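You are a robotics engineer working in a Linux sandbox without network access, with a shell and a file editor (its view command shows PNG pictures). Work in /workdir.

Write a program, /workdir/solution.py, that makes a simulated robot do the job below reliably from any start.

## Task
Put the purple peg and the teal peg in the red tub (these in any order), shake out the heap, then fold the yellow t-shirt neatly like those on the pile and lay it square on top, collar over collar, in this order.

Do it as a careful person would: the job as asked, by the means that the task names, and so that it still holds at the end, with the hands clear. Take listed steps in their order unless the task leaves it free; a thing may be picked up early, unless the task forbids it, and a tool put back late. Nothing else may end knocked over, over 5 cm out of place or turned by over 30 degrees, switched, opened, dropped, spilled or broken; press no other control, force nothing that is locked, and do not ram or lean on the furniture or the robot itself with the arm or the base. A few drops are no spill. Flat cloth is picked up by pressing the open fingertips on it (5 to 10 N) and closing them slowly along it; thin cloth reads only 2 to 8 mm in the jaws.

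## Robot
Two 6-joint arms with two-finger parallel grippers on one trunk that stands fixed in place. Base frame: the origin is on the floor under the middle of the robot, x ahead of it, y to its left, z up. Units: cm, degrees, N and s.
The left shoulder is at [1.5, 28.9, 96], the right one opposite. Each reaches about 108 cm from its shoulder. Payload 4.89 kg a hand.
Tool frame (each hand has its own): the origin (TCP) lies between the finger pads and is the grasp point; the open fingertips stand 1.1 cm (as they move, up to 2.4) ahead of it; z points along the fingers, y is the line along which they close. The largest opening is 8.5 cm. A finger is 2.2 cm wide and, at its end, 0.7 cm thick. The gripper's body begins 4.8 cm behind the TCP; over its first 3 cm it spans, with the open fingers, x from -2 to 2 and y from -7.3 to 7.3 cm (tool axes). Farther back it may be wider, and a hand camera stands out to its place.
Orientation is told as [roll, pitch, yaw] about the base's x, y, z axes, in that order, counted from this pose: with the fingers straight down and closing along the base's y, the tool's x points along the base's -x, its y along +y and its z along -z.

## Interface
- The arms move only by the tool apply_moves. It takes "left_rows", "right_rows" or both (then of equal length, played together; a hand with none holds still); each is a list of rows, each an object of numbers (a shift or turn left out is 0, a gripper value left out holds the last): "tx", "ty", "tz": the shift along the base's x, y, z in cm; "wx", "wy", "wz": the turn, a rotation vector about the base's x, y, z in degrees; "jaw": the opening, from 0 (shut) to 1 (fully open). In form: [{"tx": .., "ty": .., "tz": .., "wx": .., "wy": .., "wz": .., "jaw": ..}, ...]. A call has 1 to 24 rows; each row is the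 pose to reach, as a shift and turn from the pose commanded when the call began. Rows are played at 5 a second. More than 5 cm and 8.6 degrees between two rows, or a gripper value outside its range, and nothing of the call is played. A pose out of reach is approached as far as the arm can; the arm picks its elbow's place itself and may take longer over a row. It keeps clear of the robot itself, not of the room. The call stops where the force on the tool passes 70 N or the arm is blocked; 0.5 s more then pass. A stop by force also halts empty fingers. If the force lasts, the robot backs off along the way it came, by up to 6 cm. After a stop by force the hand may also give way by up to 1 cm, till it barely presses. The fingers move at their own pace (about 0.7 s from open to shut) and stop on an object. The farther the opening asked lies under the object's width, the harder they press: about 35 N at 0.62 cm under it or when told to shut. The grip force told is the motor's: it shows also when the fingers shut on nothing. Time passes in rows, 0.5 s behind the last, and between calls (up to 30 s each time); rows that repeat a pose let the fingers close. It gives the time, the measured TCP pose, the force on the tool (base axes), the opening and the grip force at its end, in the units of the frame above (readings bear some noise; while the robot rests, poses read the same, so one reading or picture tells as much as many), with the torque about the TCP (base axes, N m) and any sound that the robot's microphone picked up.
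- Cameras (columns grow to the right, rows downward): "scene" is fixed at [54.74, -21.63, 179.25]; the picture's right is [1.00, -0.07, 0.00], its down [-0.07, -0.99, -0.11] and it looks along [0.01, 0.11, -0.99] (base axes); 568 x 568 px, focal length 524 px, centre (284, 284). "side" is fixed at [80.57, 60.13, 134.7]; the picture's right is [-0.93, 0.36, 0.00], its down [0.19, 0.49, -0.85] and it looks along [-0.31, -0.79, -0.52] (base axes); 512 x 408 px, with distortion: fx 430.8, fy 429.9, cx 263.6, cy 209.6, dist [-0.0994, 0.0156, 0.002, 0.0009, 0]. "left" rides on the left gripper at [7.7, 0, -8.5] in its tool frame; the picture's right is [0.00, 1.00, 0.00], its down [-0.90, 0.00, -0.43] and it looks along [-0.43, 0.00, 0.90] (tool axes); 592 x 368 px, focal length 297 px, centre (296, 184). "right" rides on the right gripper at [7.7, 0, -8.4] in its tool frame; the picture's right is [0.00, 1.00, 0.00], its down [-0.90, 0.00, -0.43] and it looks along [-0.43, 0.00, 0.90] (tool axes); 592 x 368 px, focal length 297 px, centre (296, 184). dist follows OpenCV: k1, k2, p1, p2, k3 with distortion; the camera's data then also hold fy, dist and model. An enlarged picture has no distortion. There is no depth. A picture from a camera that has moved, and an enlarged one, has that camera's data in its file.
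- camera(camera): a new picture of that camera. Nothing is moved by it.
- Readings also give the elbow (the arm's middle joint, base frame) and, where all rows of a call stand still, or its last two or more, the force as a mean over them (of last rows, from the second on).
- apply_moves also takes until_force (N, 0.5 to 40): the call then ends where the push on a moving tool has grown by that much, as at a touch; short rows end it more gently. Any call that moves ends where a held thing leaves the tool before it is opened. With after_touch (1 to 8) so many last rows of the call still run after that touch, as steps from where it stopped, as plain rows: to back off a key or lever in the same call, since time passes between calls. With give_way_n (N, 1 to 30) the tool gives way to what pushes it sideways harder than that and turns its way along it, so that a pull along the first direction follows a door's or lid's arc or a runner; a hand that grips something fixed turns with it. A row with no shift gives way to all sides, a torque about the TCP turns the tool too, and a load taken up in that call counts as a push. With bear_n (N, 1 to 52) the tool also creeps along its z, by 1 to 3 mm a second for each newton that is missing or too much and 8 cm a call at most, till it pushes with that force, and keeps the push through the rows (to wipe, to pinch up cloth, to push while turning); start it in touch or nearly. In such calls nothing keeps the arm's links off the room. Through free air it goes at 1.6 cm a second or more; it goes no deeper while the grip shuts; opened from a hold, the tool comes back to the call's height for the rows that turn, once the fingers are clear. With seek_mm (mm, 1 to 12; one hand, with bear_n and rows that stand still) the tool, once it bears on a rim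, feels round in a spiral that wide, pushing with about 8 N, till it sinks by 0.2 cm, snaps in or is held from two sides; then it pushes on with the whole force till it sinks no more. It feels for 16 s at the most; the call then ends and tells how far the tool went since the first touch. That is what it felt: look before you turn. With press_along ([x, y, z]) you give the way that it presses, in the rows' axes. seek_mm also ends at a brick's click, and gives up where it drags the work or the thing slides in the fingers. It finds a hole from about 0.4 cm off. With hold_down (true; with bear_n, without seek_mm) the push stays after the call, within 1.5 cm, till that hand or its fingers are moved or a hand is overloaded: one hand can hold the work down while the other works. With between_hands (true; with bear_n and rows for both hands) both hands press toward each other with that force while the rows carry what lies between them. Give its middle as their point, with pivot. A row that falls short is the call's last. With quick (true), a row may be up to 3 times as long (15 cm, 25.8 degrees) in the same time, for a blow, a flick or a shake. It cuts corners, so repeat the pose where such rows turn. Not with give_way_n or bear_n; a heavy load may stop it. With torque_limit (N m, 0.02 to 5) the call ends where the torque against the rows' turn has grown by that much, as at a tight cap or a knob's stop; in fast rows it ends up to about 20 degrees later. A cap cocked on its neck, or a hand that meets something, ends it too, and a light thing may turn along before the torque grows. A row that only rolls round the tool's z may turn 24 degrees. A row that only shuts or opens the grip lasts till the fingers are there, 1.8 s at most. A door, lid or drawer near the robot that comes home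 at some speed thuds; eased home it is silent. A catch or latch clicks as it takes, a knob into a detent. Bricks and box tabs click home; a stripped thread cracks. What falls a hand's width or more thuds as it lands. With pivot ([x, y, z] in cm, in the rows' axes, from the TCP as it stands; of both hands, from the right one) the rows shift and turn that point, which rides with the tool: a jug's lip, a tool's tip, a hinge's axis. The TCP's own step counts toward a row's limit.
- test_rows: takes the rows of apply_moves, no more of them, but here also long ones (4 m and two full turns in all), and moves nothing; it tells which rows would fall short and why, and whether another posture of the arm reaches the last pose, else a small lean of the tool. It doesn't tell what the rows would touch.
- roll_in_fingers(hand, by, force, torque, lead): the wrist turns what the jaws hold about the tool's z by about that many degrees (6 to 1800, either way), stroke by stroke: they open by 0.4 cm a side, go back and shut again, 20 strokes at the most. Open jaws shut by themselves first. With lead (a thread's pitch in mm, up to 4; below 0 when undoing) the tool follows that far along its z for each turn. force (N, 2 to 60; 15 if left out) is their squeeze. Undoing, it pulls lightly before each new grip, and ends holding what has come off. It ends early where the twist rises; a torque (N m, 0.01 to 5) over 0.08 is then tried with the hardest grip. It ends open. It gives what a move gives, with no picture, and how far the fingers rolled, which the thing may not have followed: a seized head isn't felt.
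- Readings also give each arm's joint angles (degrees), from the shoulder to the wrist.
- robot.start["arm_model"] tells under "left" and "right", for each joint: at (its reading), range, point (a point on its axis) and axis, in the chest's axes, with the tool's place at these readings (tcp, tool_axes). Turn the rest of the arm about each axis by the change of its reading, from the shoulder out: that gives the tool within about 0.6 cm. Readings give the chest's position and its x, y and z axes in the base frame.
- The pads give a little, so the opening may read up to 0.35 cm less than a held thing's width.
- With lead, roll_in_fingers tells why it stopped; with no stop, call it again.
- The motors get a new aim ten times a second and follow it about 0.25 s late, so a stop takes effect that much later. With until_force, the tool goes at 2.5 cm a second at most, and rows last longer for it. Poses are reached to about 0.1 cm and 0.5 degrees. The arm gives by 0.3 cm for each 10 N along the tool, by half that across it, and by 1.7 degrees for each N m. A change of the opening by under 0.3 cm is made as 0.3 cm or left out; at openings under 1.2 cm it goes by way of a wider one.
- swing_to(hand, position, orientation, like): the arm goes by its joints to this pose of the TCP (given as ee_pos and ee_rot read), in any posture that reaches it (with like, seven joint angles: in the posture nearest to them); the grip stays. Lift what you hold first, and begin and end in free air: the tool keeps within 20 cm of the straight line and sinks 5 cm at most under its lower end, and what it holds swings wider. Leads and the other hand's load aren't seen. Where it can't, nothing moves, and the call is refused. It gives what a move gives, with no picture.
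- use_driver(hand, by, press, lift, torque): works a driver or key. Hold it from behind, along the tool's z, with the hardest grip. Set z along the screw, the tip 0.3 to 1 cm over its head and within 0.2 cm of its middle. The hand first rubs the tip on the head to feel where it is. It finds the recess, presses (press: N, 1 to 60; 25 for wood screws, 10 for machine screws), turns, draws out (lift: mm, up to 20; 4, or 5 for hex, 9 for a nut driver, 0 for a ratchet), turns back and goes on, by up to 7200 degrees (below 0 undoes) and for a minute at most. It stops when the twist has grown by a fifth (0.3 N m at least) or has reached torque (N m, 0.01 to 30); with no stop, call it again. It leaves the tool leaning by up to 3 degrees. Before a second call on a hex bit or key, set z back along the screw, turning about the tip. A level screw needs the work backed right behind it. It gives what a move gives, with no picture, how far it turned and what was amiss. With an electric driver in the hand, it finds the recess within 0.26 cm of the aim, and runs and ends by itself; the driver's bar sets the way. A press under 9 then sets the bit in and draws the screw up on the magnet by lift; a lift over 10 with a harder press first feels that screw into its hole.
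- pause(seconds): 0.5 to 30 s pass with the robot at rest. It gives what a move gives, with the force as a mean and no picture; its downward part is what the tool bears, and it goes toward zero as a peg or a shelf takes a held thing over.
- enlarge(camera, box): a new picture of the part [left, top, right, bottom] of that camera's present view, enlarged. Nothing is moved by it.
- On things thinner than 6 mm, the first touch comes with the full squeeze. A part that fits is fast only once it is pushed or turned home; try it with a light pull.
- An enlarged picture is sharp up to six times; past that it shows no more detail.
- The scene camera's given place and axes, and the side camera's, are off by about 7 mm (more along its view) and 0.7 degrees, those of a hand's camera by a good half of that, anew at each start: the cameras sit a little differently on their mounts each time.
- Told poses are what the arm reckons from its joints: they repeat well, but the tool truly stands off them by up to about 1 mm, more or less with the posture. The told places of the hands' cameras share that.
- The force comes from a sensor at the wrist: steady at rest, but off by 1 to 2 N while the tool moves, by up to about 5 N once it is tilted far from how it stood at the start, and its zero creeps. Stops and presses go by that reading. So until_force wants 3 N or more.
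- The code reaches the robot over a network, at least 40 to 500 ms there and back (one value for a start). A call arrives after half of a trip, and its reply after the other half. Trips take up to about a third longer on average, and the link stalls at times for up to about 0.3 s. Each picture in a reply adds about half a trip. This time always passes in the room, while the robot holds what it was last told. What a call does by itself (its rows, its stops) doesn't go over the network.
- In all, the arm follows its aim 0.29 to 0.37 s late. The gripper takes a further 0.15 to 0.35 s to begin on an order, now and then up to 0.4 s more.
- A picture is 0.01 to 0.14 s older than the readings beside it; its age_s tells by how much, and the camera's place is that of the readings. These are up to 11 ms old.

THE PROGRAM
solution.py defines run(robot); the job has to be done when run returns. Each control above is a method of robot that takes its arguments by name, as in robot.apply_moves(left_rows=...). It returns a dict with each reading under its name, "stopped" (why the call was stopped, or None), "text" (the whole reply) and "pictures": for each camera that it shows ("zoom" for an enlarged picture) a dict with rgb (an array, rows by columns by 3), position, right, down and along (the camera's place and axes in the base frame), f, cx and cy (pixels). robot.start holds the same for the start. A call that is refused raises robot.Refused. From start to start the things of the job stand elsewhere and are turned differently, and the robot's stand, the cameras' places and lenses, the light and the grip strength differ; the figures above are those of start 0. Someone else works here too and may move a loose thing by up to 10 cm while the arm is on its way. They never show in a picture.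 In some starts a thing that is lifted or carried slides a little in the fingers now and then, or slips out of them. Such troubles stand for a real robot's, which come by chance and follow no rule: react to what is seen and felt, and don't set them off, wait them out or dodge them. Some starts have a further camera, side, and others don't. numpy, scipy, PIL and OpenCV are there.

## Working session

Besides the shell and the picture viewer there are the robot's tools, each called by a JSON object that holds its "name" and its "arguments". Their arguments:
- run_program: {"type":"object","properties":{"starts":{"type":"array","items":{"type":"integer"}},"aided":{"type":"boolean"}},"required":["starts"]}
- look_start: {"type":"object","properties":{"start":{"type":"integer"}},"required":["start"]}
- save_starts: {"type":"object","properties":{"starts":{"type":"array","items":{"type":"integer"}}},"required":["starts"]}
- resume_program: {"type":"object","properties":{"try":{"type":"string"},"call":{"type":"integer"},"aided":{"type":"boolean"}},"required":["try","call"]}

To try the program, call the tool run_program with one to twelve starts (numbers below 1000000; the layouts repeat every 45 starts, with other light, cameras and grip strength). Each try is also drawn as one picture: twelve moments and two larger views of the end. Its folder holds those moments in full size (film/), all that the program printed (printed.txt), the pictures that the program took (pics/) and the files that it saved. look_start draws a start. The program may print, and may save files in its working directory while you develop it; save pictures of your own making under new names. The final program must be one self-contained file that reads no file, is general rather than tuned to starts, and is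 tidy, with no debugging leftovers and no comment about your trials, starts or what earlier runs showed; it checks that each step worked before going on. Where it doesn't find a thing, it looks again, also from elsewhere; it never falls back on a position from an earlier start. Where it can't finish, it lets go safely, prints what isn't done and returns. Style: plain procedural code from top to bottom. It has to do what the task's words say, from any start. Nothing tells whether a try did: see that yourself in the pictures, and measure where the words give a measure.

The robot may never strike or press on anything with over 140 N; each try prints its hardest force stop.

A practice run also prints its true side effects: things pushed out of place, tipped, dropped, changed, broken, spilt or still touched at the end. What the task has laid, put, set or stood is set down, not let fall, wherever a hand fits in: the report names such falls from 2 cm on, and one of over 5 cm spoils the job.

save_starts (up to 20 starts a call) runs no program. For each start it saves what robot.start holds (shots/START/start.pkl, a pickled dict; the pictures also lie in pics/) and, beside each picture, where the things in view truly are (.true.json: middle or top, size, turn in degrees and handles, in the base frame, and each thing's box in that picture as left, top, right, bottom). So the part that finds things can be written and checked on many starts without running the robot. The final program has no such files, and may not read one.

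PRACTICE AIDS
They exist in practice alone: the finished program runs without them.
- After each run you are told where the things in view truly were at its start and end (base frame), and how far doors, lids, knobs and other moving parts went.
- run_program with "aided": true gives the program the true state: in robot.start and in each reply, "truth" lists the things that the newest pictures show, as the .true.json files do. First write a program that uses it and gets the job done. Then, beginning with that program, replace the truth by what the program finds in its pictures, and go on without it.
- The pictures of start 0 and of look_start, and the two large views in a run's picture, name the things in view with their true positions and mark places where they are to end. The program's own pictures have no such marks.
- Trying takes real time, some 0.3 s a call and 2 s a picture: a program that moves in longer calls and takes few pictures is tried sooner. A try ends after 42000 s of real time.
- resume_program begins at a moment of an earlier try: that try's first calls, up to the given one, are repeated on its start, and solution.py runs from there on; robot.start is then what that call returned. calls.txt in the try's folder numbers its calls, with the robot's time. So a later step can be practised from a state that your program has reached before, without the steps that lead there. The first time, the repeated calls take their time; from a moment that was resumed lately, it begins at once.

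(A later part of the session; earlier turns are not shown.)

```bash
cd /workdir; cat src/p/3_see.py src/p/4_pegs.py
```

```text
# ---------------------------------------------------------------- seeing

def tints(rgb):
    """Redness, yellowness and brightness of each pixel, as logarithms relative to the table's wood."""
    level = np.log(cv2.GaussianBlur(rgb.astype(np.float32), (0, 0), 0.7) + 6)
    tint = np.dstack([level[..., 0] - level[..., 1], level[..., 1] - level[..., 2], level[..., 1]])
    wood = (abs(tint[..., 0] - 0.2) < 0.15) & (abs(tint[..., 1] - 0.35) < 0.16) & (tint[..., 2] > 4.6)
    return tint - (np.median(tint[wood], 0) if wood.mean() > 0.01 else np.float32([0.17, 0.32, 5.15]))


def coloured(tint, colour):
    red, yellow, bright = np.moveaxis(tint, -1, 0)
    if colour == "wood":
        return (abs(red) < 0.16) & (yellow > -0.115) & (yellow < 0.25) & (bright > -0.9)
    if colour == "yellow":
        return (abs(red) < 0.25) & (yellow >= 0.25) & (bright > -1.8)
    if colour == "red":
        return (red > 0.36) & (yellow > -0.4) & (bright > -2.2)
    if colour == "purple":
        return (red > 0.0) & (yellow < -0.62) & (bright > -1.8)
    if colour == "teal":
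        return (red < -0.68) & (yellow > -0.48) & (bright > -1.0)
    if colour == "blue":
        return (red < -0.28) & (yellow < -0.42) & (bright > -1.3)
    return (abs(red) < 0.3) & (yellow < -0.15) & (bright > -0.3)


def photograph(hand):
    """A picture from a hand's camera, with its tints. The part that the fingers may hide is blanked."""
    picture = dict(state["robot"].camera(camera=hand)["pictures"][hand])
    keep(hand, picture)  #dev
    picture["tint"] = tints(picture["rgb"])
    rows, columns = np.indices(picture["rgb"].shape[:2])
    between_fingers = (state["reply"][hand + "_width"] / 2 - 1.0) / 10.8
    low = (rows - picture["cy"]) / picture["f"] > 0.13
    picture["tint"][low & (abs(columns - picture["cx"]) / picture["f"] > between_fingers)] = np.nan
    return picture


def from_above(picture, height, every=1):
    """The picture's tints on the map, for things at this height over the table. Unseen cells are NaN."""
    places = MAP[::every, ::every]
    rays = np.dstack([places, np.full(places.shape[:2], state["table"] + height)]) - picture["position"]
    right, down, depth = np.moveaxis(rays @ np.column_stack([picture[axis] for axis in ("right", "down", "along")]), -1, 0)
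    scale = picture["f"] / np.maximum(depth, 1e-3)
    columns, rows = np.clip(picture["cx"] + right * scale, -9, 9999), np.clip(picture["cy"] + down * scale, -9, 9999)
    return cv2.remap(picture["tint"], columns.astype(np.float32), rows.astype(np.float32), cv2.INTER_LINEAR,
                     borderValue=(np.nan,) * 3)


def blurred(layer, radius):
    return cv2.GaussianBlur(layer.astype(np.float32), (0, 0), radius / CELL)


def agreed(views, colour, share=0.5):
    """The cells that have the colour in this share of the views that show them."""
    votes = blurred(sum(coloured(view, colour) for view in views), 0.35)
    return votes > share * blurred(sum(np.isfinite(view[..., 0]) for view in views), 0.35) + 1e-3


def distance_from(mask):
    return cv2.distanceTransform((~mask).astype(np.uint8), cv2.DIST_L2, 5) * CELL


def patches(mask, least_area):
    """The mask's connected patches with their holes filled, largest first."""
    contours = cv2.findContours(mask.astype(np.uint8), cv2.RETR_EXTERNAL, cv2.CHAIN_APPROX_SIMPLE)[0]
    contours = [contour for contour in contours if cv2.contourArea(contour) * CELL ** 2 >= least_area]
    return [cv2.drawContours(np.zeros(mask.shape, np.uint8), [contour], 0, 1, -1) > 0
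            for contour in sorted(contours, key=cv2.contourArea, reverse=True)]


def hull(mask):
    corners = cv2.convexHull(cv2.findNonZero(mask.astype(np.uint8)))
    return cv2.fillConvexPoly(np.zeros(mask.shape, np.uint8), corners, 1) > 0


def viewpoints(place, height, direction, slant=25):
    """Options for choose: poses whose camera, at this height, looks at the place along a direction."""
    poses = []
    slants = np.arange(slant, 56, 3.0)
    for each in slants:
        view = pose(place - height * np.tan(np.radians(each)) * heading(direction), height, direction,
                    (each - 16) * heading(direction), FULL_OPENING)
        view[:3] -= tool_axes(view[None])[0] @ [7.7, 0, -8.5 - FINGER_LENGTH]
        poses.append(view)
    return np.array(poses), (slants - slant) / 10


def look(place, height=58):
    """Pictures of the place from both hands."""
    travel(choose({hand: viewpoints(place, height, -33 * SIDE[hand]) for hand in HANDS}))
    return [photograph(hand) for hand in HANDS]


def map_table(pictures):
    """Notes the table top, the room that is free for cloth, and the things that the hands must clear."""
    views = [from_above(picture, 0) for picture in pictures]
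    free = np.any([blurred(coloured(view, "wood") | coloured(view, "yellow"), 0.6) > 0.5 for view in views], 0)
    for shirt in patches(agreed(views, "yellow", 0.3), 60):
        free |= hull(shirt) & (distance_from(shirt) < 3)
    for tub in patches(agreed([from_above(picture, 2.8) for picture in pictures], "red", 0.3), 40):
        free &= ~tub
    largest = patches(free, 500)
    if not largest:
        raise Mishap("the table is not in view")
    state["top"] = hull(largest[0])
    state["room"] = distance_from(~free) - distance_from(free)
    seen = np.any([np.isfinite(view[..., 0]) for view in views], 0)
    things = ~free & seen & (distance_from(~state["top"]) > 1.5)
    low = distance_from(agreed(views, "red", 0.3)) < 2.5
    middling = distance_from(agreed(views, "blue", 0.3)) < 6
    state["obstacles"] = [(0.0, distance_from(state["top"]))]
    for height, part in ((3.2, things & low), (4.5, things & middling), (9.0, things & ~low & ~middling)):
        found = patches(part, 40)
        if found:
            state["obstacles"].append((height, distance_from(np.any(found, 0)) - (1.5 if height > 5 else 0)))


def survey():
    """Finds the table, its height by sight and then by touch, and returns the middle of the work."""
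    state["table"] = min(state[hand][2] for hand in HANDS) - 28
    travel({hand: np.array([52, 20 * SIDE[hand] - 4, 128, -15 * SIDE[hand], 6, -2 * SIDE[hand], FULL_OPENING])
            for hand in HANDS})
    pictures = [photograph(hand) for hand in HANDS]
    heights, mismatch = np.arange(-22, 22, 0.5), []
    for height in heights:
        first, second = [from_above(picture, height, 3) for picture in pictures]
        both = np.isfinite(first[..., 0] + second[..., 0])
        differ = sum(coloured(first, colour) != coloured(second, colour) for colour in ("wood", "red", "purple", "teal"))
        mismatch.append(differ[both].mean() if both.any() else 9)
    state["table"] += heights[ndimage.gaussian_filter1d(np.array(mismatch), 1.5).argmin()]
    note("table by sight", state["table"])  #dev
    map_table(pictures)

    bare = np.all([~coloured(from_above(picture, 0), "yellow") for picture in pictures], 0) & (state["room"] > 0)
    ease = np.minimum(distance_from(~bare), 8) - 0.05 * np.linalg.norm(MAP - [65, -10], axis=-1)
    spot = MAP.reshape(-1, 2)[ease.argmax()]
    state["table"] = feel(pose(spot, 4, 0), 9)
    note("table by touch", state["table"], spot)  #dev
    map_table(pictures)
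    return pictures


def find_shirt(pictures, height, share=0.5):
    """The shirt's cells on the map and the views that they were taken from."""
    views = [from_above(picture, height) for picture in pictures]
    yellow = agreed(views, "yellow", share)
    yellow = distance_from(distance_from(yellow) > 0.8) > 0.8
    found = patches(yellow, 60)
    if not found:
        raise Mishap("the shirt is not in view")
    state["shirt"] = cells(found[0]).mean(0)
    return found[0], views


def with_print(shirt, views):
    """The shirt's cells with those of its print, which may lie along its edge."""
    painted = (agreed(views, "white", 0.6) | agreed(views, "teal", 0.6)) & (distance_from(~state["top"]) > 1)
    both = shirt | (painted & (distance_from(shirt) < 6))
    return patches(distance_from(distance_from(both) > 1.5) > 1.5, 60)[0]


def print_area(shirt, views, colours):
    """How many square cm of the shirt show these colours of its print."""
    inside = distance_from(~hull(shirt)) > 0.8
    return sum((agreed(views, colour, 0.4) & inside).sum() for colour in colours) * CELL ** 2


def measure_shirt(shirt, axis):
    """The frame of a shirt, spread or folded, whose collar lies along about this axis: the middle of its
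    lower edge, its axis, the body's width and length, and how far it reaches out to either side."""
    points = cells(shirt)
    low, high = np.percentile(points @ axis, (1, 99))
    high = min(low + 19, high - 3.5)
    edges = [edge_line(points, side * left_of(axis), (low + 2.5) * axis, high * axis) for side in (1, -1)]
    left = unit(edges[0][1] - edges[1][1])
    axis = -left_of(left)
    middle = (edges[0][0] + edges[1][0]) / 2
    width = (edges[0][0] - edges[1][0]) @ left
    origin = middle - np.median(outline(points - middle, -axis, np.linspace(-0.4, 0.4, 9) * width)) * axis
    length = np.sort(outline(points - origin, axis, np.arange(-8, 9, 2)))[-3]
    return {"origin": origin, "axis": axis, "width": width, "length": length, "middle": origin + length / 2 * axis,
            "sides": [((points - origin) @ (side * left)).max() for side in (1, -1)], "area": len(points) * CELL ** 2}


def find_pile(pictures):
    for picture in pictures:
        found = patches(coloured(from_above(picture, 3), "blue") & (distance_from(state["top"]) < 3), 60)
        if found:
            return {"middle": cells(found[0]).mean(0), "height": 4.0}
    return None


def pile_pictures():
    """Pictures of the pile from two sides."""
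    place, pictures = state["pile"]["middle"], []
    for direction in (-42, 42):
        direction += angle_of(place - ARM_FOOT["right"][:2])
        travel({"left": parked("left"), **choose({"right": viewpoints(place, 40, direction)})})
        pictures.append(photograph("right"))
    return pictures


def collar_end(pictures, folded, height):
    """The direction, along the rectangle of a folded shirt, of the end at which its collar shows."""
    brightness = np.nanmean([from_above(picture, height)[..., 2] for picture in pictures] + [MAP[..., 0] * 0], 0)
    detail = abs(blurred(brightness, 0.25) - blurred(brightness, 0.8))
    along = (MAP - folded["middle"]) @ folded["axis"]
    central = abs((MAP - folded["middle"]) @ left_of(folded["axis"])) < 5.5
    ahead, behind = [detail[central & (abs(end * along - folded["length"] / 2 + 4.7) < 2.3)].mean() for end in (1, -1)]
    note("collar detail", round(ahead, 4), round(behind, 4))  #dev
    return folded["axis"] * (1 if ahead > behind else -1)


def measure_pile(pictures, height):
    """The frame of the pile's top shirt."""
    views = [from_above(picture, height - 1.0) for picture in pictures]
    found = patches(agreed(views, "blue", 0.6) & (distance_from(state["top"]) < 5), 150)
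    if not found:
        raise Mishap("the pile is not in view")
    axis = collar_end(pictures, rectangle(cells(found[0])), height - 0.5)
    return {**measure_shirt(found[0], axis), "height": height}


def locate_pile():
    """Looks at the pile until it is found where it was expected. Returns the last pictures."""
    for _ in range(3):
        pictures = pile_pictures()
        before, state["pile"] = state["pile"], measure_pile(pictures, state["pile"]["height"])
        note("pile", state["pile"]); snap("pile")  #dev
        if np.linalg.norm(state["pile"]["middle"] - before["middle"]) < 5:
            break
    return pictures


def study_pile(pictures):
    """Finds the pile, feels its height and measures its top shirt."""
    state["pile"] = search(find_pile, pictures, "pile")
    pictures = locate_pile()
    spot = state["pile"]["middle"] - 3 * unit(state["pile"]["middle"] - ARM_FOOT["right"][:2])
    height = feel(choose({"right": leaning(pose(spot, 11, 90))})["right"], 10) - state["table"]
    state["pile"] = measure_pile(pictures, height)
    note("pile felt", state["pile"])  #dev


# ---------------------------------------------------------------- the pegs

def find_thing(pictures, colour, height, lengths, widths):
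    """The rectangle of a thing of this colour and size on the table, or None."""
    for picture in pictures:
        view = from_above(picture, height)
        mask = coloured(view, colour) & (distance_from(state["top"]) < 2)
        for shirt in patches(coloured(view, "yellow"), 60):
            mask &= ~hull(shirt)
        for patch in patches(distance_from(distance_from(mask) > 0.5) > 0.5, 3):
            thing = rectangle(cells(patch))
            whole = np.isfinite(view[distance_from(patch) < 0.8]).all()
            if whole and lengths[0] < thing["length"] < lengths[1] and widths[0] < thing["width"] < widths[1]:
                return thing
    return None


def find_peg(pictures, colour):
    return find_thing(pictures, colour, 1.0, (6, 11.5), (0.8, 4.5))


def find_tub(pictures):
    return find_thing(pictures, "red", 2.6, (12, 19), (6.5, 13))


def search(finder, pictures, name):
    """What the finder makes of the pictures; failing that, of new ones from all over the table."""
    thing = finder(pictures)
    top = cells(state["top"])
    near = top[np.linalg.norm(top, axis=1) < 105].mean(0)
    for offset in ((0, 0), (-15, 0), (0, -22), (0, 22), (12, -10)):
        if thing is not None:
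            break
        thing = finder(look(near + offset, 52))
    if thing is None:
        raise GiveUp("the %s was not found" % name)
    return thing


def in_tub(peg, tub):
    offset = peg["middle"] - tub["middle"]
    return (abs(offset @ tub["axis"]) < tub["length"] / 2 - 2.5
            and abs(offset @ left_of(tub["axis"])) < tub["width"] / 2 - 0.8)


def nearer_hand(place):
    return min(HANDS, key=lambda hand: np.linalg.norm(place - ARM_FOOT[hand][:2]))


def home_in(hand, thing, finder, height, opening):
    """Hovers over a thing and looks again until it is found right below the hand."""
    other = HANDS[1 - HANDS.index(hand)]
    for _ in range(4):
        wish = pose(thing["middle"], height, wrap(angle_of(thing["axis"]), 180), opening=opening)
        travel({other: parked(other), **choose({hand: leaning(wish)})})
        seen = finder([photograph(hand)])
        if seen is None:
            travel(choose({hand: leaning(pose(thing["middle"] - [8, 0], 32, 0, opening=opening))}))
            seen = finder([photograph(hand)])
            if seen is None:
                break
        elif np.linalg.norm(seen["middle"] - thing["middle"]) < 2.5:
            return seen
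        thing = seen
    raise Mishap("a thing is no longer where it was seen")


def put_peg_in_tub(colour, peg, tub, corner):
    hand = nearer_hand(peg["middle"])
    peg = home_in(hand, peg, lambda pictures: find_peg(pictures, colour), 9, 5.5)
    note(colour, peg); snap("peg")  #dev
    yaw = state[hand][3] + wrap(angle_of(peg["axis"]) - state[hand][3], 180)
    grasp = shifted(choose({hand: pitched(peg["middle"], [yaw], 5.5)})[hand], up=0.3)
    move({hand: shifted(grasp, up=2.5)})
    if play(rows_through([{hand: grasp}], 1.0), until_force=8):
        raise Mishap("the fingers came down on something")
    move({hand: shifted(grasp, opening=1.3)})
    move({hand: shifted(state[hand], up=8)})
    if not 1.4 < state["reply"][hand + "_width"] < 2.4:
        raise Mishap("the peg is not in the fingers")

    tub = home_in(hand, tub, find_tub, 19, 1.3)
    note("tub", tub); snap("tub")  #dev
    axis = tub["axis"] * np.sign(tub["axis"] @ heading(state[hand][3]))
    spot = tub["middle"] + corner * (1.5 * left_of(axis) + 1.8 * axis)
    over = pose(spot, 4.5, state[hand][3] + wrap(angle_of(axis) - state[hand][3]), opening=1.3)
    move({hand: over})
    play(rows_through([{hand: shifted(over, up=-3.8)}], 1.0), until_force=5)
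    if state[hand][2] - state["table"] > 3.0:
        raise Mishap("the peg does not go into the tub")
    move({hand: shifted(state[hand], opening=2.6)})
    move({hand: shifted(over, up=14.5, opening=2.6)})
    return [photograph(hand)]


def put_pegs_in_tub(pictures):
    tub = search(find_tub, pictures, "red tub")
    pegs = {colour: search(lambda new: find_peg(new, colour), pictures, colour + " peg") for colour in ("purple", "teal")}
    for _ in range(6):
        outside = [colour for colour in pegs if not in_tub(pegs[colour], tub)]
        if not outside:
            return
        for colour in outside:
            try:
                put_peg_in_tub(colour, pegs[colour], tub, 1 if colour == "purple" else -1)
            except Mishap as mishap:
                note("MISHAP", mishap)  #dev
                let_go()
                break
        pictures = look(np.mean([tub["middle"]] * 2 + [peg["middle"] for peg in pegs.values()], 0), 52)
        tub = search(find_tub, pictures, "red tub")
        pegs = {colour: search(lambda new: find_peg(new, colour), pictures, colour + " peg") for colour in pegs}
        note("pegs", [in_tub(peg, tub) for peg in pegs.values()]); snap("pegs")  #dev
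    raise GiveUp("a peg would not go into the tub")
```

```bash
cd /workdir; cat src/p/5_cloth.py
```

```text
# ---------------------------------------------------------------- pinching cloth

def close_fingers(down, shut):
    """Presses each hand's open fingertips on the cloth and shuts them slowly on the way to a second pose."""
    travel({hand: shifted(down[hand], up=2.4) for hand in down})
    if play(rows_through([down], 0.9)) or any(state["reply"][hand + "_contact_force"][2] > 28 for hand in down):
        raise Missed("the fingers came down on something")
    rows = {}
    for hand in down:
        steps = np.linspace(down[hand], shifted(shut[hand], opening=1.4), int(down[hand][6]) + 1)[1:]
        rows[hand] = np.vstack([steps, shifted(shut[hand], opening=0.0)])
    if play(rows) or not hold_cloth(down):
        raise Missed("the fingers caught no cloth")
    hand_shots("pinch", down)  #dev


def pinch(places, across, opening, turn, follows, height=0.0):
    """Pinches cloth at each hand's place, closing along a direction. Each hand shifts by its follow as it
    shuts, and it is turned so that it can turn on by turn afterwards."""
    square = wrap(angle_of(across) - 90, 180)
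    yaws = [yaw + twist for yaw in (square, square - 180, square + 180) if abs(yaw) < 125 and abs(yaw + turn) < 140
            for twist in (0, -10, 10, -20, 20)]
    poses = choose({hand: pitched(place, yaws or [square], opening) for hand, place in places.items()})
    down = {hand: shifted(poses[hand], up=height) for hand in poses}
    for hand in down:
        down[hand][:3] += finger_shortening(opening) * tool_axes(down[hand][None])[0, :, 2]
    close_fingers(down, {hand: shifted(poses[hand], follows[hand], height) for hand in poses})


def pinch_edge(grips, across, turn=0.0):
    """Pinches the shirt's edge at each hand's grip. The outer finger sweeps the edge toward the inner one."""
    inward = {hand: across * np.sign((state["shirt"] - grips[hand]) @ across) for hand in grips}
    pinch({hand: grips[hand] + EDGE_INSET * inward[hand] for hand in grips}, across, EDGE_OPENING, turn,
          {hand: EDGE_FOLLOW * EDGE_OPENING / 2 * inward[hand] for hand in grips})


def release(aways, opening=3.5):
    """Opens the jaws and draws each hand off the cloth in its direction."""
    move({hand: shifted(state[hand], opening=opening) for hand in aways})
    move(*with_leans([{hand: shifted(state[hand], share * aways[hand], up) for hand in aways}
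                      for share, up in ((1, 0.3), (1.3, 5))]), pace=2.5)


def let_go():
    """Lowers whatever the hands hold to the table, opens them and lifts them clear."""
    holding = [hand for hand in HANDS if holds(hand)]
    if any(state[hand][2] > state["table"] + 9 for hand in holding):
        for hand in HANDS:
            if hand not in holding:
                play(rows_through([{hand: shifted(state[hand], up=3)}, {hand: parked(hand)}]))
        room = np.minimum(state["room"], 16) - 0.15 * np.linalg.norm(MAP - [70, -5], axis=-1)
        state["shirt"] = MAP.reshape(-1, 2)[room.argmax()]
        across = state["shirt"] - np.mean([state[hand][:2] for hand in holding], 0)
        over = {hand: shifted(state[hand], across) for hand in holding}
        low = {hand: pose(over[hand][:2], 2.0, over[hand][3], opening=over[hand][6]) for hand in holding}
        play(rows_through(with_leans([over, low]), 3.0))
    shut = [hand for hand in HANDS if state[hand][6] < 1.4]
    if shut:
        play(rows_through([{hand: shifted(state[hand], opening=4.0) for hand in shut}]))
    play(rows_through([raised({hand: state[hand] for hand in HANDS})]))


def persist(step, *arguments):
    """Runs a step that begins with a look at the shirt, and runs it again after a missed pinch."""
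    for _ in range(2):
        try:
            return step(*arguments)
        except Missed as missed:
            note("MISSED", missed)  #dev
            let_go()
    return step(*arguments)


def see_shirt(height, share=0.5):
    return find_shirt(look(state["shirt"]), height, share)


# ---------------------------------------------------------------- shaking out

def find_site(footprint, reached, angles, wish):
    """The place and direction on the table at which a footprint has room and the hands reach their
    points. All are given as (ahead, to the left); reached lists (hand, point, radius)."""
    origins = MAP[::4, ::4].reshape(-1, 2)
    origins = origins[np.linalg.norm(origins - wish, axis=1) < 30]
    best = (np.inf, None, None)
    for angle in angles:
        frame = np.array([heading(angle), left_of(heading(angle))])
        room = map_value(state["room"], origins[:, None] + footprint @ frame).min(1)
        cost = np.maximum(2.0 - room, 0) ** 2 + 0.04 * np.linalg.norm(origins - wish, axis=1) + abs(angle - angles[0]) / 10
        for hand, point, radius in reached:
            cost += np.maximum(np.linalg.norm(origins + point @ frame - ARM_FOOT[hand][:2], axis=1) - radius, 0) ** 2 / 30
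        if cost.min() < best[0]:
            best = (cost.min(), origins[cost.argmin()], frame[0])
    note("site", best[0], best[1], angle_of(best[2]))  #dev
    return best[1:]


def covering(profile):
    """Points all over a symmetric shape, given as (ahead, half width) pairs."""
    stations, halves = np.transpose(profile)
    return np.array([(ahead, share * np.interp(ahead, stations, halves))
                     for ahead in np.union1d(stations, np.arange(stations[0], stations[-1], 3))
                     for share in np.linspace(-1, 1, 11)])


def pair(middle, axis, span, height, yaws, lean=0.0):
    """Poses for two hands that hold an edge square to the axis."""
    return {hand: pose(middle + SIDE[hand] * span / 2 * left_of(axis), height, yaws[hand], lean * axis) for hand in HANDS}


def hand_span():
    return np.linalg.norm(state["left"][:2] - state["right"][:2])


def hand_turn(places, axis):
    """By how much the line between the hands must turn to lie square to the axis."""
    return wrap(angle_of(left_of(axis)) - angle_of(places["left"][:2] - places["right"][:2]))


def draw_taut(goal):
    """Moves the hands toward a goal until the cloth between them pulls."""
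    check_grip(HANDS)
    play(rows_through([goal], 0.5), until_force=3)
    check_grip(HANDS)


def hang_and_shake(middle, axis, drop, loose, widest):
    """Lifts the pinched shirt clear of the table, draws it taut between the hands and shakes it.
    Returns the hands' yaws."""
    start, span = (state["left"][:2] + state["right"][:2]) / 2, hand_span()
    turn = hand_turn(state, axis)
    loose = max(loose, span - 1)
    widest = max(widest, loose + 3)
    wishes = []
    for share, rise in ((0, 0.25), (0.15, 0.55), (0.4, 0.8), (0.7, 1)):
        wishes.append(pair(start + share * (middle - start), heading(angle_of(axis) - (1 - share) * turn),
                           span + share * (loose - span), rise * (drop + 3),
                           {hand: state[hand][3] + share * turn for hand in HANDS}))
    yaws = {hand: state[hand][3] + turn for hand in HANDS}
    *goals, highest = with_leans(wishes + [pair(middle, axis, widest, drop + 14, yaws)])
    taut = {hand: shifted(highest[hand], up=-11) for hand in HANDS}
    move(*goals, {hand: shifted(taut[hand], -SIDE[hand] * (widest - loose) / 2 * left_of(axis)) for hand in HANDS})
    draw_taut(taut)
    high, = with_leans([{hand: shifted(state[hand], up=11) for hand in HANDS}])
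    if play({hand: np.repeat([high[hand], state[hand]] * 2, (2, 2, 2, 4), 0) for hand in HANDS}, quick=True):
        raise Mishap("the shake was cut short")
    check_grip(HANDS)
    fixed_shots("hang")  #dev
    return yaws


def shake_by_ends():
    """Takes the heap by its two ends, shakes it and lays it down sideways. Returns the direction of the free edge."""
    shirt = see_shirt(0.5, 0.85)[0]
    snap("heap", shirt)  #dev
    points = cells(shirt)
    angle = max(range(-135, 45, 3), key=lambda each: np.ptp(points @ heading(each)))
    places = {}
    for hand in HANDS:
        end = farthest(points, -SIDE[hand] * heading(angle))
        places[hand] = points[np.linalg.norm(points - end, axis=1) < 5].mean(0)
    start = SLEEVE_DROP - 3
    origin, axis = find_site(covering([(3, 10), (10, 15), (start - 8, 16.5), (start - 0.5, 16.5)]),
                             [("right", (start, -21), 98), ("right", (0, -20), 96), ("left", (0, 20), 78)],
                             [90, 86, 82, 94], points.mean(0) - [2, 19])
    note("ends", places)  #dev
    pinch(places, left_of(heading(angle)), HEAP_OPENING, hand_turn(places, axis), dict.fromkeys(HANDS, (0, 0)), 0.2)
    yaws = hang_and_shake(origin + start * axis, axis, SLEEVE_DROP, 35, 44)
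    move(*with_leans([pair(origin + ahead * axis, axis, hand_span() - slack, height, yaws)
                      for ahead, height, slack in ((start - 5, SLEEVE_DROP - 8, 0.5), (10, 10.5, 1), (0, 2.0, 2))]), pace=3.5)
    release(dict.fromkeys(HANDS, -0.5 * axis), 5.0)
    state["shirt"] = origin + 12 * axis
    return axis


def shake_by_hem(outward):
    """Takes the shirt by the corners of the hem that lies outward, shakes it and swings it out face down,
    with the hem toward the robot. Returns the direction of the collar."""
    shirt, views = see_shirt(0.5)
    snap("lay1", shirt)  #dev
    note("print", *[print_area(shirt, views, (colour,)) for colour in ("red", "teal", "blue", "white")])  #dev
    face_up = print_area(shirt, views, ("teal", "white")) > 1.5 * print_area(shirt, views, ("red",)) + 3
    corners = [farthest(cells(shirt), heading(angle_of(outward) + turn)) for turn in (38, -38)]
    along = unit(corners[0] - corners[1])
    grips = dict(zip(HANDS if face_up else HANDS[::-1], (corners[0] - 1.5 * along, corners[1] + 1.5 * along)))
    hem, axis = find_site(covering([(-3.5, 9), (-0.5, 16.5), (2, 17.5), (6, 16), (19, 15.5), (24, 19), (31, 23), (40, 10)]),
                          [(hand, (ahead, aside * SIDE[hand]), 94) for hand in HANDS
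                           for ahead, aside in ((SWING_REACH, 14), (31, 22))],
                          [0, -4, 4, -8, 8, -12, 12, -16, 16], state["shirt"] - [20, -7])
    note("hem", corners, face_up)  #dev
    pinch_edge(grips, left_of(along), hand_turn(grips, axis))
    yaws = hang_and_shake(hem + (SWING_REACH - 26) * axis, axis, HEM_DROP, 24, 32)

    far, landed = with_leans([pair(hem + SWING_REACH * axis, axis, hand_span(), HEM_DROP + 5.5, yaws, 15),
                              pair(hem + EDGE_BITE * axis, axis, hand_span() - 1, 1.3, yaws, 20)])
    move({hand: shifted(far[hand], -26 * axis, -3) for hand in HANDS})
    rows = {}
    for hand in HANDS:
        throw = [shifted(far[hand], back * axis, up) for back, up in ((-18, -2), (-8, -1), (0, 0), (-1, -7), (-4, -14))]
        rows[hand] = np.vstack([throw, np.linspace(throw[-1], landed[hand], 10)[1:]])
    note("swing", far, landed, [arm_balls(hand, rows[hand])[1].max() for hand in HANDS])  #dev
    if play(rows, quick=True):
        raise Mishap("the swing was cut short")
    check_grip(HANDS)
    release(dict.fromkeys(HANDS, -1.5 * axis))
    state["shirt"] = hem + 20 * axis
    return axis


def see_spread_shirt(axis):
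    """The cells and the frame of the shirt, which has to lie flat and face down."""
    shirt, views = see_shirt(0.5)
    frame = measure_shirt(shirt, axis)
    note("frame", frame); snap("lay2", shirt)  #dev
    if print_area(shirt, views, ("red", "teal", "white")) > 15:
        raise Mishap("the shirt lies face up")
    if frame["width"] < 0.66 * frame["length"] or frame["length"] < 1.15 * frame["width"]:
        raise Mishap("the shirt does not lie flat")
    return shirt, frame


def sleeve_end(shirt, frame, outward, slant):
    """The point of the shirt's upper half that lies farthest outward, or by the slant toward the collar."""
    points = cells(shirt)
    return farthest(points[(points - frame["middle"]) @ frame["axis"] > 0], unit(outward + slant * frame["axis"]))


def spread_sleeves(axis):
    """Draws the sleeves apart, which pulls the tucks out of the shoulders."""
    shirt, frame = see_spread_shirt(axis)
    axis, left = frame["axis"], left_of(frame["axis"])
    grips = {hand: sleeve_end(shirt, frame, SIDE[hand] * left, SLEEVE_SLANT) for hand in HANDS}
    note("sleeves", grips)  #dev
    pinch_edge(grips, left)
    middle = frame["origin"] + SLEEVE_LEVEL * frame["length"] * axis
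    yaws = {hand: state[hand][3] for hand in HANDS}
    loose, taut = with_leans([pair(middle, axis, span, SLEEVE_LIFT, yaws) for span in (hand_span(), 1.15 * frame["length"])])
    move(loose, pace=2.0)
    draw_taut(taut)
    hand_shots("taut", HANDS)  #dev
    move({hand: shifted(state[hand], -0.5 * SIDE[hand] * left, 1.3 - SLEEVE_LIFT) for hand in HANDS})
    release({hand: 1.5 * SIDE[hand] * left for hand in HANDS}, 3.0)
    return axis


# ---------------------------------------------------------------- folding

def fold_over(grips, line, outward, rests):
    """Pinches an edge at each hand's grip and carries it in an arch across a line, to rest at a height."""
    pinch_edge(grips, outward)
    wishes = []
    for angle in (35, 70, 105, 145, 180):
        wish, share = {}, angle / 180
        for hand, grip in grips.items():
            radius = max((grip - line) @ outward - EDGE_BITE, 1.0)
            beyond = (state[hand][:2] - line) @ outward
            aside = radius * heading(angle)[0] + (beyond - radius) * max(1 - 2 * share, 0) + FOLD_SLACK * share
            wish[hand] = pose(state[hand][:2] + (aside - beyond) * outward,
                              FOLD_ARCH * radius * heading(angle)[1] + rests[hand] * min(1.6 * share + 0.3, 1),
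                              state[hand][3], FOLD_LEAN * share * outward)
        wishes.append(wish)
    move(*with_leans(wishes), pace=3.0)
    check_grip(grips)
    hand_shots("fold", grips)  #dev
    release(dict.fromkeys(grips, -3.0 * outward), 3.0)


def fold_side(shirt, frame, far_hand, line, outward, layers):
    """Folds what lies beyond a line in across it: the sleeve by the far hand and the hem's corner by the
    other. Returns the shirt's cells afterwards."""
    near_hand = HANDS[1 - HANDS.index(far_hand)]
    for _ in range(4):
        points = cells(shirt)
        ahead = (points - frame["origin"]) @ frame["axis"]
        grips = {near_hand: farthest(points[abs(ahead - 2.4) < 0.6], outward),
                 far_hand: sleeve_end(shirt, frame, outward, 0.3) - 0.5 * frame["axis"]}
        grips = {hand: grip for hand, grip in grips.items() if (grip - line) @ outward > 2.2}
        note("side", far_hand, grips, line, outward)  #dev
        if not grips:
            return shirt
        try:
            fold_over(grips, line, outward, {near_hand: 1.6, far_hand: 1.3 + 0.5 * layers})
        except Missed as missed:
            note("MISSED", missed)  #dev
            let_go()
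        shirt = see_shirt(0.7)[0]
        snap("side", shirt)  #dev
    raise Mishap("a side of the shirt would not fold in")


def fold_sides(axis):
    """Folds both sides in, to the width of the pile."""
    shirt, frame = see_spread_shirt(axis)
    width = state["pile"]["width"] + SIZE_MARGIN
    axis, left = frame["axis"], left_of(frame["axis"])
    shirt = fold_side(shirt, frame, "left", frame["origin"] + width / 2 * left, left, 1)
    edge, left = edge_line(cells(shirt), left, frame["origin"] + 3 * axis, frame["origin"] + (frame["length"] - 5) * axis)
    note("first edge", (edge - frame["origin"]) @ left_of(axis), angle_of(left), width)  #dev
    return fold_side(shirt, frame, "right", edge - width * left, -left, 2)


def fold_hem_up(shirt, axis):
    """Folds the hem up toward the collar, to the length of the pile."""
    for _ in range(3):
        strip = measure_shirt(shirt, axis)
        note("strip", strip)  #dev
        axis, grips = strip["axis"], {}
        for hand in HANDS:
            aside = SIDE[hand] * (strip["width"] / 2 - 2.8)
            back = outline(cells(shirt) - strip["origin"], -axis, [-aside])[0]
            grips[hand] = strip["origin"] + aside * left_of(axis) - back * axis
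        line = strip["origin"] + (strip["length"] - state["pile"]["length"] - SIZE_MARGIN) * axis
        try:
            fold_over(grips, line, -axis, dict.fromkeys(HANDS, 2.8))
            state["shirt"] = line + 11 * axis
            return axis
        except Missed as missed:
            note("MISSED", missed)  #dev
            let_go()
            shirt = see_shirt(0.7)[0]
    raise Mishap("the hem would not fold up")


# ---------------------------------------------------------------- stacking

def fold_grip(place, height, facing, bend, opening=0.0):
    """The right hand's pose astride a fold that lies square to the facing direction. The fingers slant
    along the fold, and they bend about it toward that direction."""
    turn = Rotation.from_euler("ZYX", [facing, -bend, BUNDLE_PITCH], degrees=True) * Rotation.from_euler("z", 90, degrees=True)
    slant = np.sin(np.radians(BUNDLE_PITCH))
    tips = [*(place + 1.1 * slant * left_of(heading(facing))), state["table"] + height + 1.1 * slant]
    return turned_pose(tips, turn, facing + 90, opening)


def carrying(place, height, facing, bends, back):
    """The goal with a fold grip at the place, with the first of the bends at which the arm reaches it,
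    or else as little short of the place as need be, in the direction back."""
    tries = np.array([(short, bend) for short in range(25) for bend in bends])
    poses = np.array([fold_grip(place + short * back, height, facing, bend) for short, bend in tries])
    return choose({"right": (poses, abs(tries) @ [0.5, 0.05])})


def lift_folded(axis):
    """Pinches the middle of the last fold and lifts the shirt until it hangs. Returns its frame as it lay."""
    shirt = with_print(*find_shirt(look(state["shirt"], 50), 1.2))
    folded = measure_shirt(shirt, axis)
    note("bundle", folded); snap("bundle", shirt)  #dev
    edge, axis, facing = folded["origin"], folded["axis"], angle_of(folded["axis"])
    travel({"left": parked("left")})
    close_fingers({"right": fold_grip(edge + BUNDLE_DOWN * axis, 0.15, facing, 10, BUNDLE_OPENING)},
                  {"right": fold_grip(edge + BUNDLE_SHUT * axis, 0.3, facing, 10)})
    move(*[carrying(edge + ahead * axis, height, facing, (10, 15, 20), -axis)
           for ahead, height in ((3.5, 8), (6, 18), (6, state["pile"]["height"] + folded["length"] + 3))], pace=3.0)
    check_grip(["right"])
    hand_shots("lifted", ["right"]); fixed_shots("lifted")  #dev
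    return folded


def lay_on_pile(folded):
    """Turns the hanging shirt round so that its front will be on top, and lays it on the pile, collar first."""
    pile = state["pile"]
    start, facing = angle_of(folded["axis"]), wrap(angle_of(pile["axis"]) - 90) - 90
    near = BUNDLE_BITE + (pile["length"] - folded["length"]) / 2
    run_out = folded["length"] - BUNDLE_BITE - 3
    goals = [carrying(pile["origin"] + (near + share * run_out) * pile["axis"], pile["height"] + 1.9 + share * run_out + rise,
                      facing, -np.arange(STACK_BEND, 76, 5), -pile["axis"])
             for share, rise in ((1, 7), (1, 0), (0.66, STACK_BULGE), (0.33, STACK_BULGE), (0, 0))]
    note("stack goals", [((goal["right"][:2] - pile["origin"]) @ pile["axis"]).round(1) for goal in goals], goals[0], goals[-1])  #dev
    here, turning = state["right"], []
    for share in (0.2, 0.4, 0.6, 0.8):
        place = here[:2] + share * (pile["middle"] - here[:2])
        turning.append(carrying(place, here[2] - state["table"], start + share * (facing - start), [0],
                                unit(ARM_FOOT["right"][:2] - place)))
    move(*turning, goals[0], pace=3.0)
    check_grip(["right"])
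    hand_shots("over", ["right"]); fixed_shots("over")  #dev
    move(*goals[1:], pace=2.0)
    hand_shots("down", ["right"]); fixed_shots("down")  #dev
    move({"right": shifted(state["right"], up=0.3, opening=3.0)})
    move({"right": shifted(state["right"], -6 * pile["axis"])}, {"right": shifted(state["right"], -8 * pile["axis"], 8)}, pace=2.0)


def stack_shirt(axis):
    middle = state["shirt"]
    locate_pile()
    state["shirt"] = middle
    lay_on_pile(persist(lift_folded, axis))
    pile = state["pile"]
    shirt = with_print(*find_shirt(pile_pictures(), pile["height"] + 1.2))
    laid = measure_shirt(shirt, pile["axis"])
    note("laid", laid, "off", (laid["middle"] - pile["middle"]) @ np.column_stack([pile["axis"], left_of(pile["axis"])])); snap("laid", shirt)  #dev


def run(robot):
    state.clear()
    state.update(robot=robot, reply=robot.start, obstacles=[])
    variant()  #dev
    state.update({hand: measured_pose(hand, 0) for hand in HANDS})
    left_to_do = ["put the pegs in the tub", "shake out the heap", "fold the t-shirt", "lay it on the pile"]
    try:
        pictures = survey()
        snap("survey")  #dev
        put_pegs_in_tub(pictures)
        left_to_do.pop(0)
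        study_pile(pictures)
        find_shirt(pictures, 2.0)
        map_table(pictures + look(state["shirt"] - [8, 0]))
        outward = persist(shake_by_ends)
        axis = persist(shake_by_hem, outward)
        axis = persist(spread_sleeves, axis)
        left_to_do.pop(0)
        axis = fold_hem_up(fold_sides(axis), axis)
        left_to_do.pop(0)
        stack_shirt(axis)
        left_to_do.pop(0)
    except (Mishap, GiveUp, robot.Refused) as trouble:
        note("TROUBLE", trouble); fixed_shots("trouble")  #dev
        let_go()
        print("Not done: %s (%s)." % (", ".join(left_to_do), trouble))
```

```bash
cd /workdir; for n in 49 55 51 56; do echo == $n; ls runs/011_start$n | head -40; tail -3 runs/011_start$n/log.txt; done; ls runs/011_start52; cat view.py lib.py
```

```text
== 49
01_survey.pkl
02_peg.pkl
03_tub.pkl
04_peg.pkl
05_tub.pkl
06_pegs.pkl
07_pile.pkl
08_heap.pkl
09_site.png
log.txt
pics
printed.txt
solution.py
ends {left:[ 65.9 -11.6] right:[ 83.  -14.3]}
  . travel<close_fingers n13  clk 90.2 real 560 | [ 66.2 -11.6  76.4 -15.1   7.4  -2. ] F[-1.2  0.7 -0.2] w5.52 | [ 82.9 -14.3  76.2 -14.8  -3.8   0.9] F[-1.1 -0.1  0.7] w5.52  
  . close_fingers<pinch n3  clk 91.4 real 693 | [ 66.2 -11.6  74.  -15.1   7.4  -2. ] F[-0.6  0.6  0.9] w5.52 | [ 82.9 -14.3  74.1 -14.7  -3.7   1.1] F[-1.9  0.5  8.1] w5.57  
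== 55
01_survey.pkl
02_peg.pkl
03_tub.pkl
04_peg.pkl
05_tub.pkl
06_pegs.pkl
07_pile.pkl
08_pile.pkl
09_heap.pkl
10_site.png
log.txt
pics
printed.txt
solution.py
ends {left:[75.6  6.6] right:[93.   3.3]}
  . travel<close_fingers n13  clk 97.5 real 526 | [ 76.2   6.5  76.7 -15.   23.5  -6.5] F[0.2 1.7 0.9] w5.53 | [93.5  3.4 76.6 -4.9 20.1 -1.8] F[ 0.4 -0.1  0.9] w5.53  
  . close_fingers<pinch n3  clk 99 real 683 | [ 76.2   6.5  74.2 -15.   23.5  -6.5] F[-0.8  2.   1.7] w5.53 | [93.6  3.4 74.4 -5.  20.1 -1.8] F[-0.1 -0.7  6.1] w5.56  
== 51
01_survey.pkl
02_peg.pkl
03_tub.pkl
04_peg.pkl
05_tub.pkl
06_pegs.pkl
07_pile.pkl
08_heap.pkl
09_site.png
log.txt
pics
printed.txt
solution.py
ends {left:[72.  -3.1] right:[90. -6.]}
  . travel<close_fingers n13  clk 84.6 real 526 | [ 72.3  -3.3  76.5 -15.1  11.7  -2.7] F[ 0.  -0.4 -0.4] w5.53 | [ 90.1  -6.   76.2 -15.2   4.   -1. ] F[ 0.5 -0.6  0. ] w5.53  
  . close_fingers<pinch n3  clk 86 real 666 | [ 72.3  -3.3  74.1 -15.1  11.7  -2.8] F[-0.1  0.5  3. ] w5.56 | [ 90.1  -6.   73.9 -15.2   4.1  -0.9] F[0.2 0.  2.5] w5.53  
== 56
01_survey.pkl
02_peg.pkl
03_tub.pkl
04_peg.pkl
05_tub.pkl
06_pegs.pkl
07_pile.pkl
08_pile.pkl
09_heap.pkl
10_site.png
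log.txt
pics
printed.txt
solution.py
ends {left:[76.3  7. ] right:[93.1  4.1]}
  . travel<close_fingers n13  clk 104.4 real 600 | [ 76.9   6.7  76.7 -22.2  22.5  -9.2] F[ 0.6  0.2 -0.4] w5.51 | [93.7  4.1 76.8 -2.  24.  -0.6] F[ 0.1 -1.3  0.4] w5.51  
  . close_fingers<pinch n3  clk 106.2 real 790 | [ 76.9   6.7  74.3 -22.2  22.5  -9.2] F[0.6 0.  0.6] w5.51 | [93.7  4.1 74.5 -2.  24.  -0.6] F[ 0.2 -1.2  3.4] w5.51  
01_survey.pkl
02_peg.pkl
03_tub.pkl
04_peg.pkl
05_tub.pkl
06_pegs.pkl
07_pile.pkl
08_heap.pkl
09_site.png
10_lay1.pkl
11_site.png
12_lay2.pkl
13_tautH.pkl
14_lay2.pkl
15_side.pkl
16_side.pkl
17_pile.pkl
18_bundle.pkl
19_liftedH.pkl
20_liftedF.pkl
21_overH.pkl
22_overF.pkl
23_downH.pkl
24_downF.pkl
25_laid.pkl
calls.txt
film
film.png
log.txt
pics
printed.txt
solution.py
"""view.py cols px/cm half tag[,tag] run start[,start] [cam index]: top views of the snapshots"""
import pickle,sys,glob,cv2,numpy as np
from ortho import ortho,sheet
def top(f,s,half,k=-1,c=None,z=None):
    d=pickle.load(open(f,'rb')); t=(d['truth'] or {}).get('yellow t-shirt'); tag=f.split('_')[-1][:-4]
    m=None if d['mask'] is None else np.unpackbits(d['mask']).reshape(480,600)
    if tag in('laid','pile'): c=d['pile']['middle']; z=79.5 if tag=='laid' else 78
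    if c is None: c=np.argwhere(m).mean(0)/4+[20,-85] if m is not None else t['centre'][:2]
    c=np.round(c); x0,y1=c[0]-half,c[1]+half
    im=ortho(d['pics'][k][1],x0,c[0]+half,c[1]-half,y1,s,z or 74.6).copy(); px=lambda q:(int((q[0]-x0)*s),int((y1-q[1])*s))
    for x in range(int(np.ceil(x0/10)*10),int(c[0]+half),10):
        cv2.putText(im,str(x),(int((x-x0)*s)-8,10),0,.33,(0,0,255))
        for y in range(int(np.floor(y1/10)*10),int(c[1]-half),-10):
            cv2.circle(im,px((x,y)),1,(0,0,255),-1); cv2.putText(im,str(y),(0,int((y1-y)*s)+4),0,.33,(0,0,255))
    if t:
        for q in list(t['own_corners'])+[t['neck']]: cv2.circle(im,px(q),2,(255,0,255),1)
    cv2.putText(im,f.split('start')[-1][:-4],(3,im.shape[0]-5),0,.42,(200,0,200))
    return im
def files(tags,run,starts): return [f for n in starts.split(',') for f in sorted(glob.glob(f'/workdir/runs/{run}_start{n}/*.pkl')) if f.split('_')[-1][:-4] in tags.split(',')]
if __name__=='__main__':
    cols,s,half,tags,run,starts=sys.argv[1:7]; k=int(sys.argv[7]) if len(sys.argv)>7 else -1
    if half=='raw':
        ims=[]
        for f in files(tags,run,starts):
            ps=pickle.load(open(f,'rb'))['pics']
            for c,p,_ in (ps if len(sys.argv)<8 else [ps[k]]):
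                im=cv2.resize(p['rgb'],None,fx=float(s),fy=float(s),interpolation=cv2.INTER_AREA); cv2.putText(im,f.split('start')[-1][:-4]+' '+c,(3,12),0,.42,(255,0,255)); ims.append(im)
        sheet(ims,int(cols))
    else: sheet([top(f,float(s),float(half),k) for f in files(tags,run,starts)],int(cols))
import os,glob,pickle,numpy as np,cv2
os.makedirs('/tmp/mk/y_start0',exist_ok=True); os.chdir('/tmp/mk/y_start0'); exec(open('/workdir/solution.py').read()); os.chdir('/workdir')
note=lambda *a:None
def load(f):
    d=pickle.load(open(f,'rb')); ps=[]
    for c,p,w in d['pics']:
        p=dict(p); p['tint']=tints(p['rgb'])
        if w is not None:
            rows,columns=np.indices(p['rgb'].shape[:2]); p['tint'][((rows-p['cy'])/p['f']>0.13)&(abs(columns-p['cx'])/p['f']>(w/2-1)/10.8)]=np.nan
        ps.append(p)
    state['table']=d['table']; return d,ps
def last(run,n,tag): return sorted(glob.glob(f'/workdir/runs/{run}_start{n}/*_{tag}.pkl'))[-1]
def setup(run,n): d,ps=load(last(run,n,'survey')); map_table(ps); return d,ps
```

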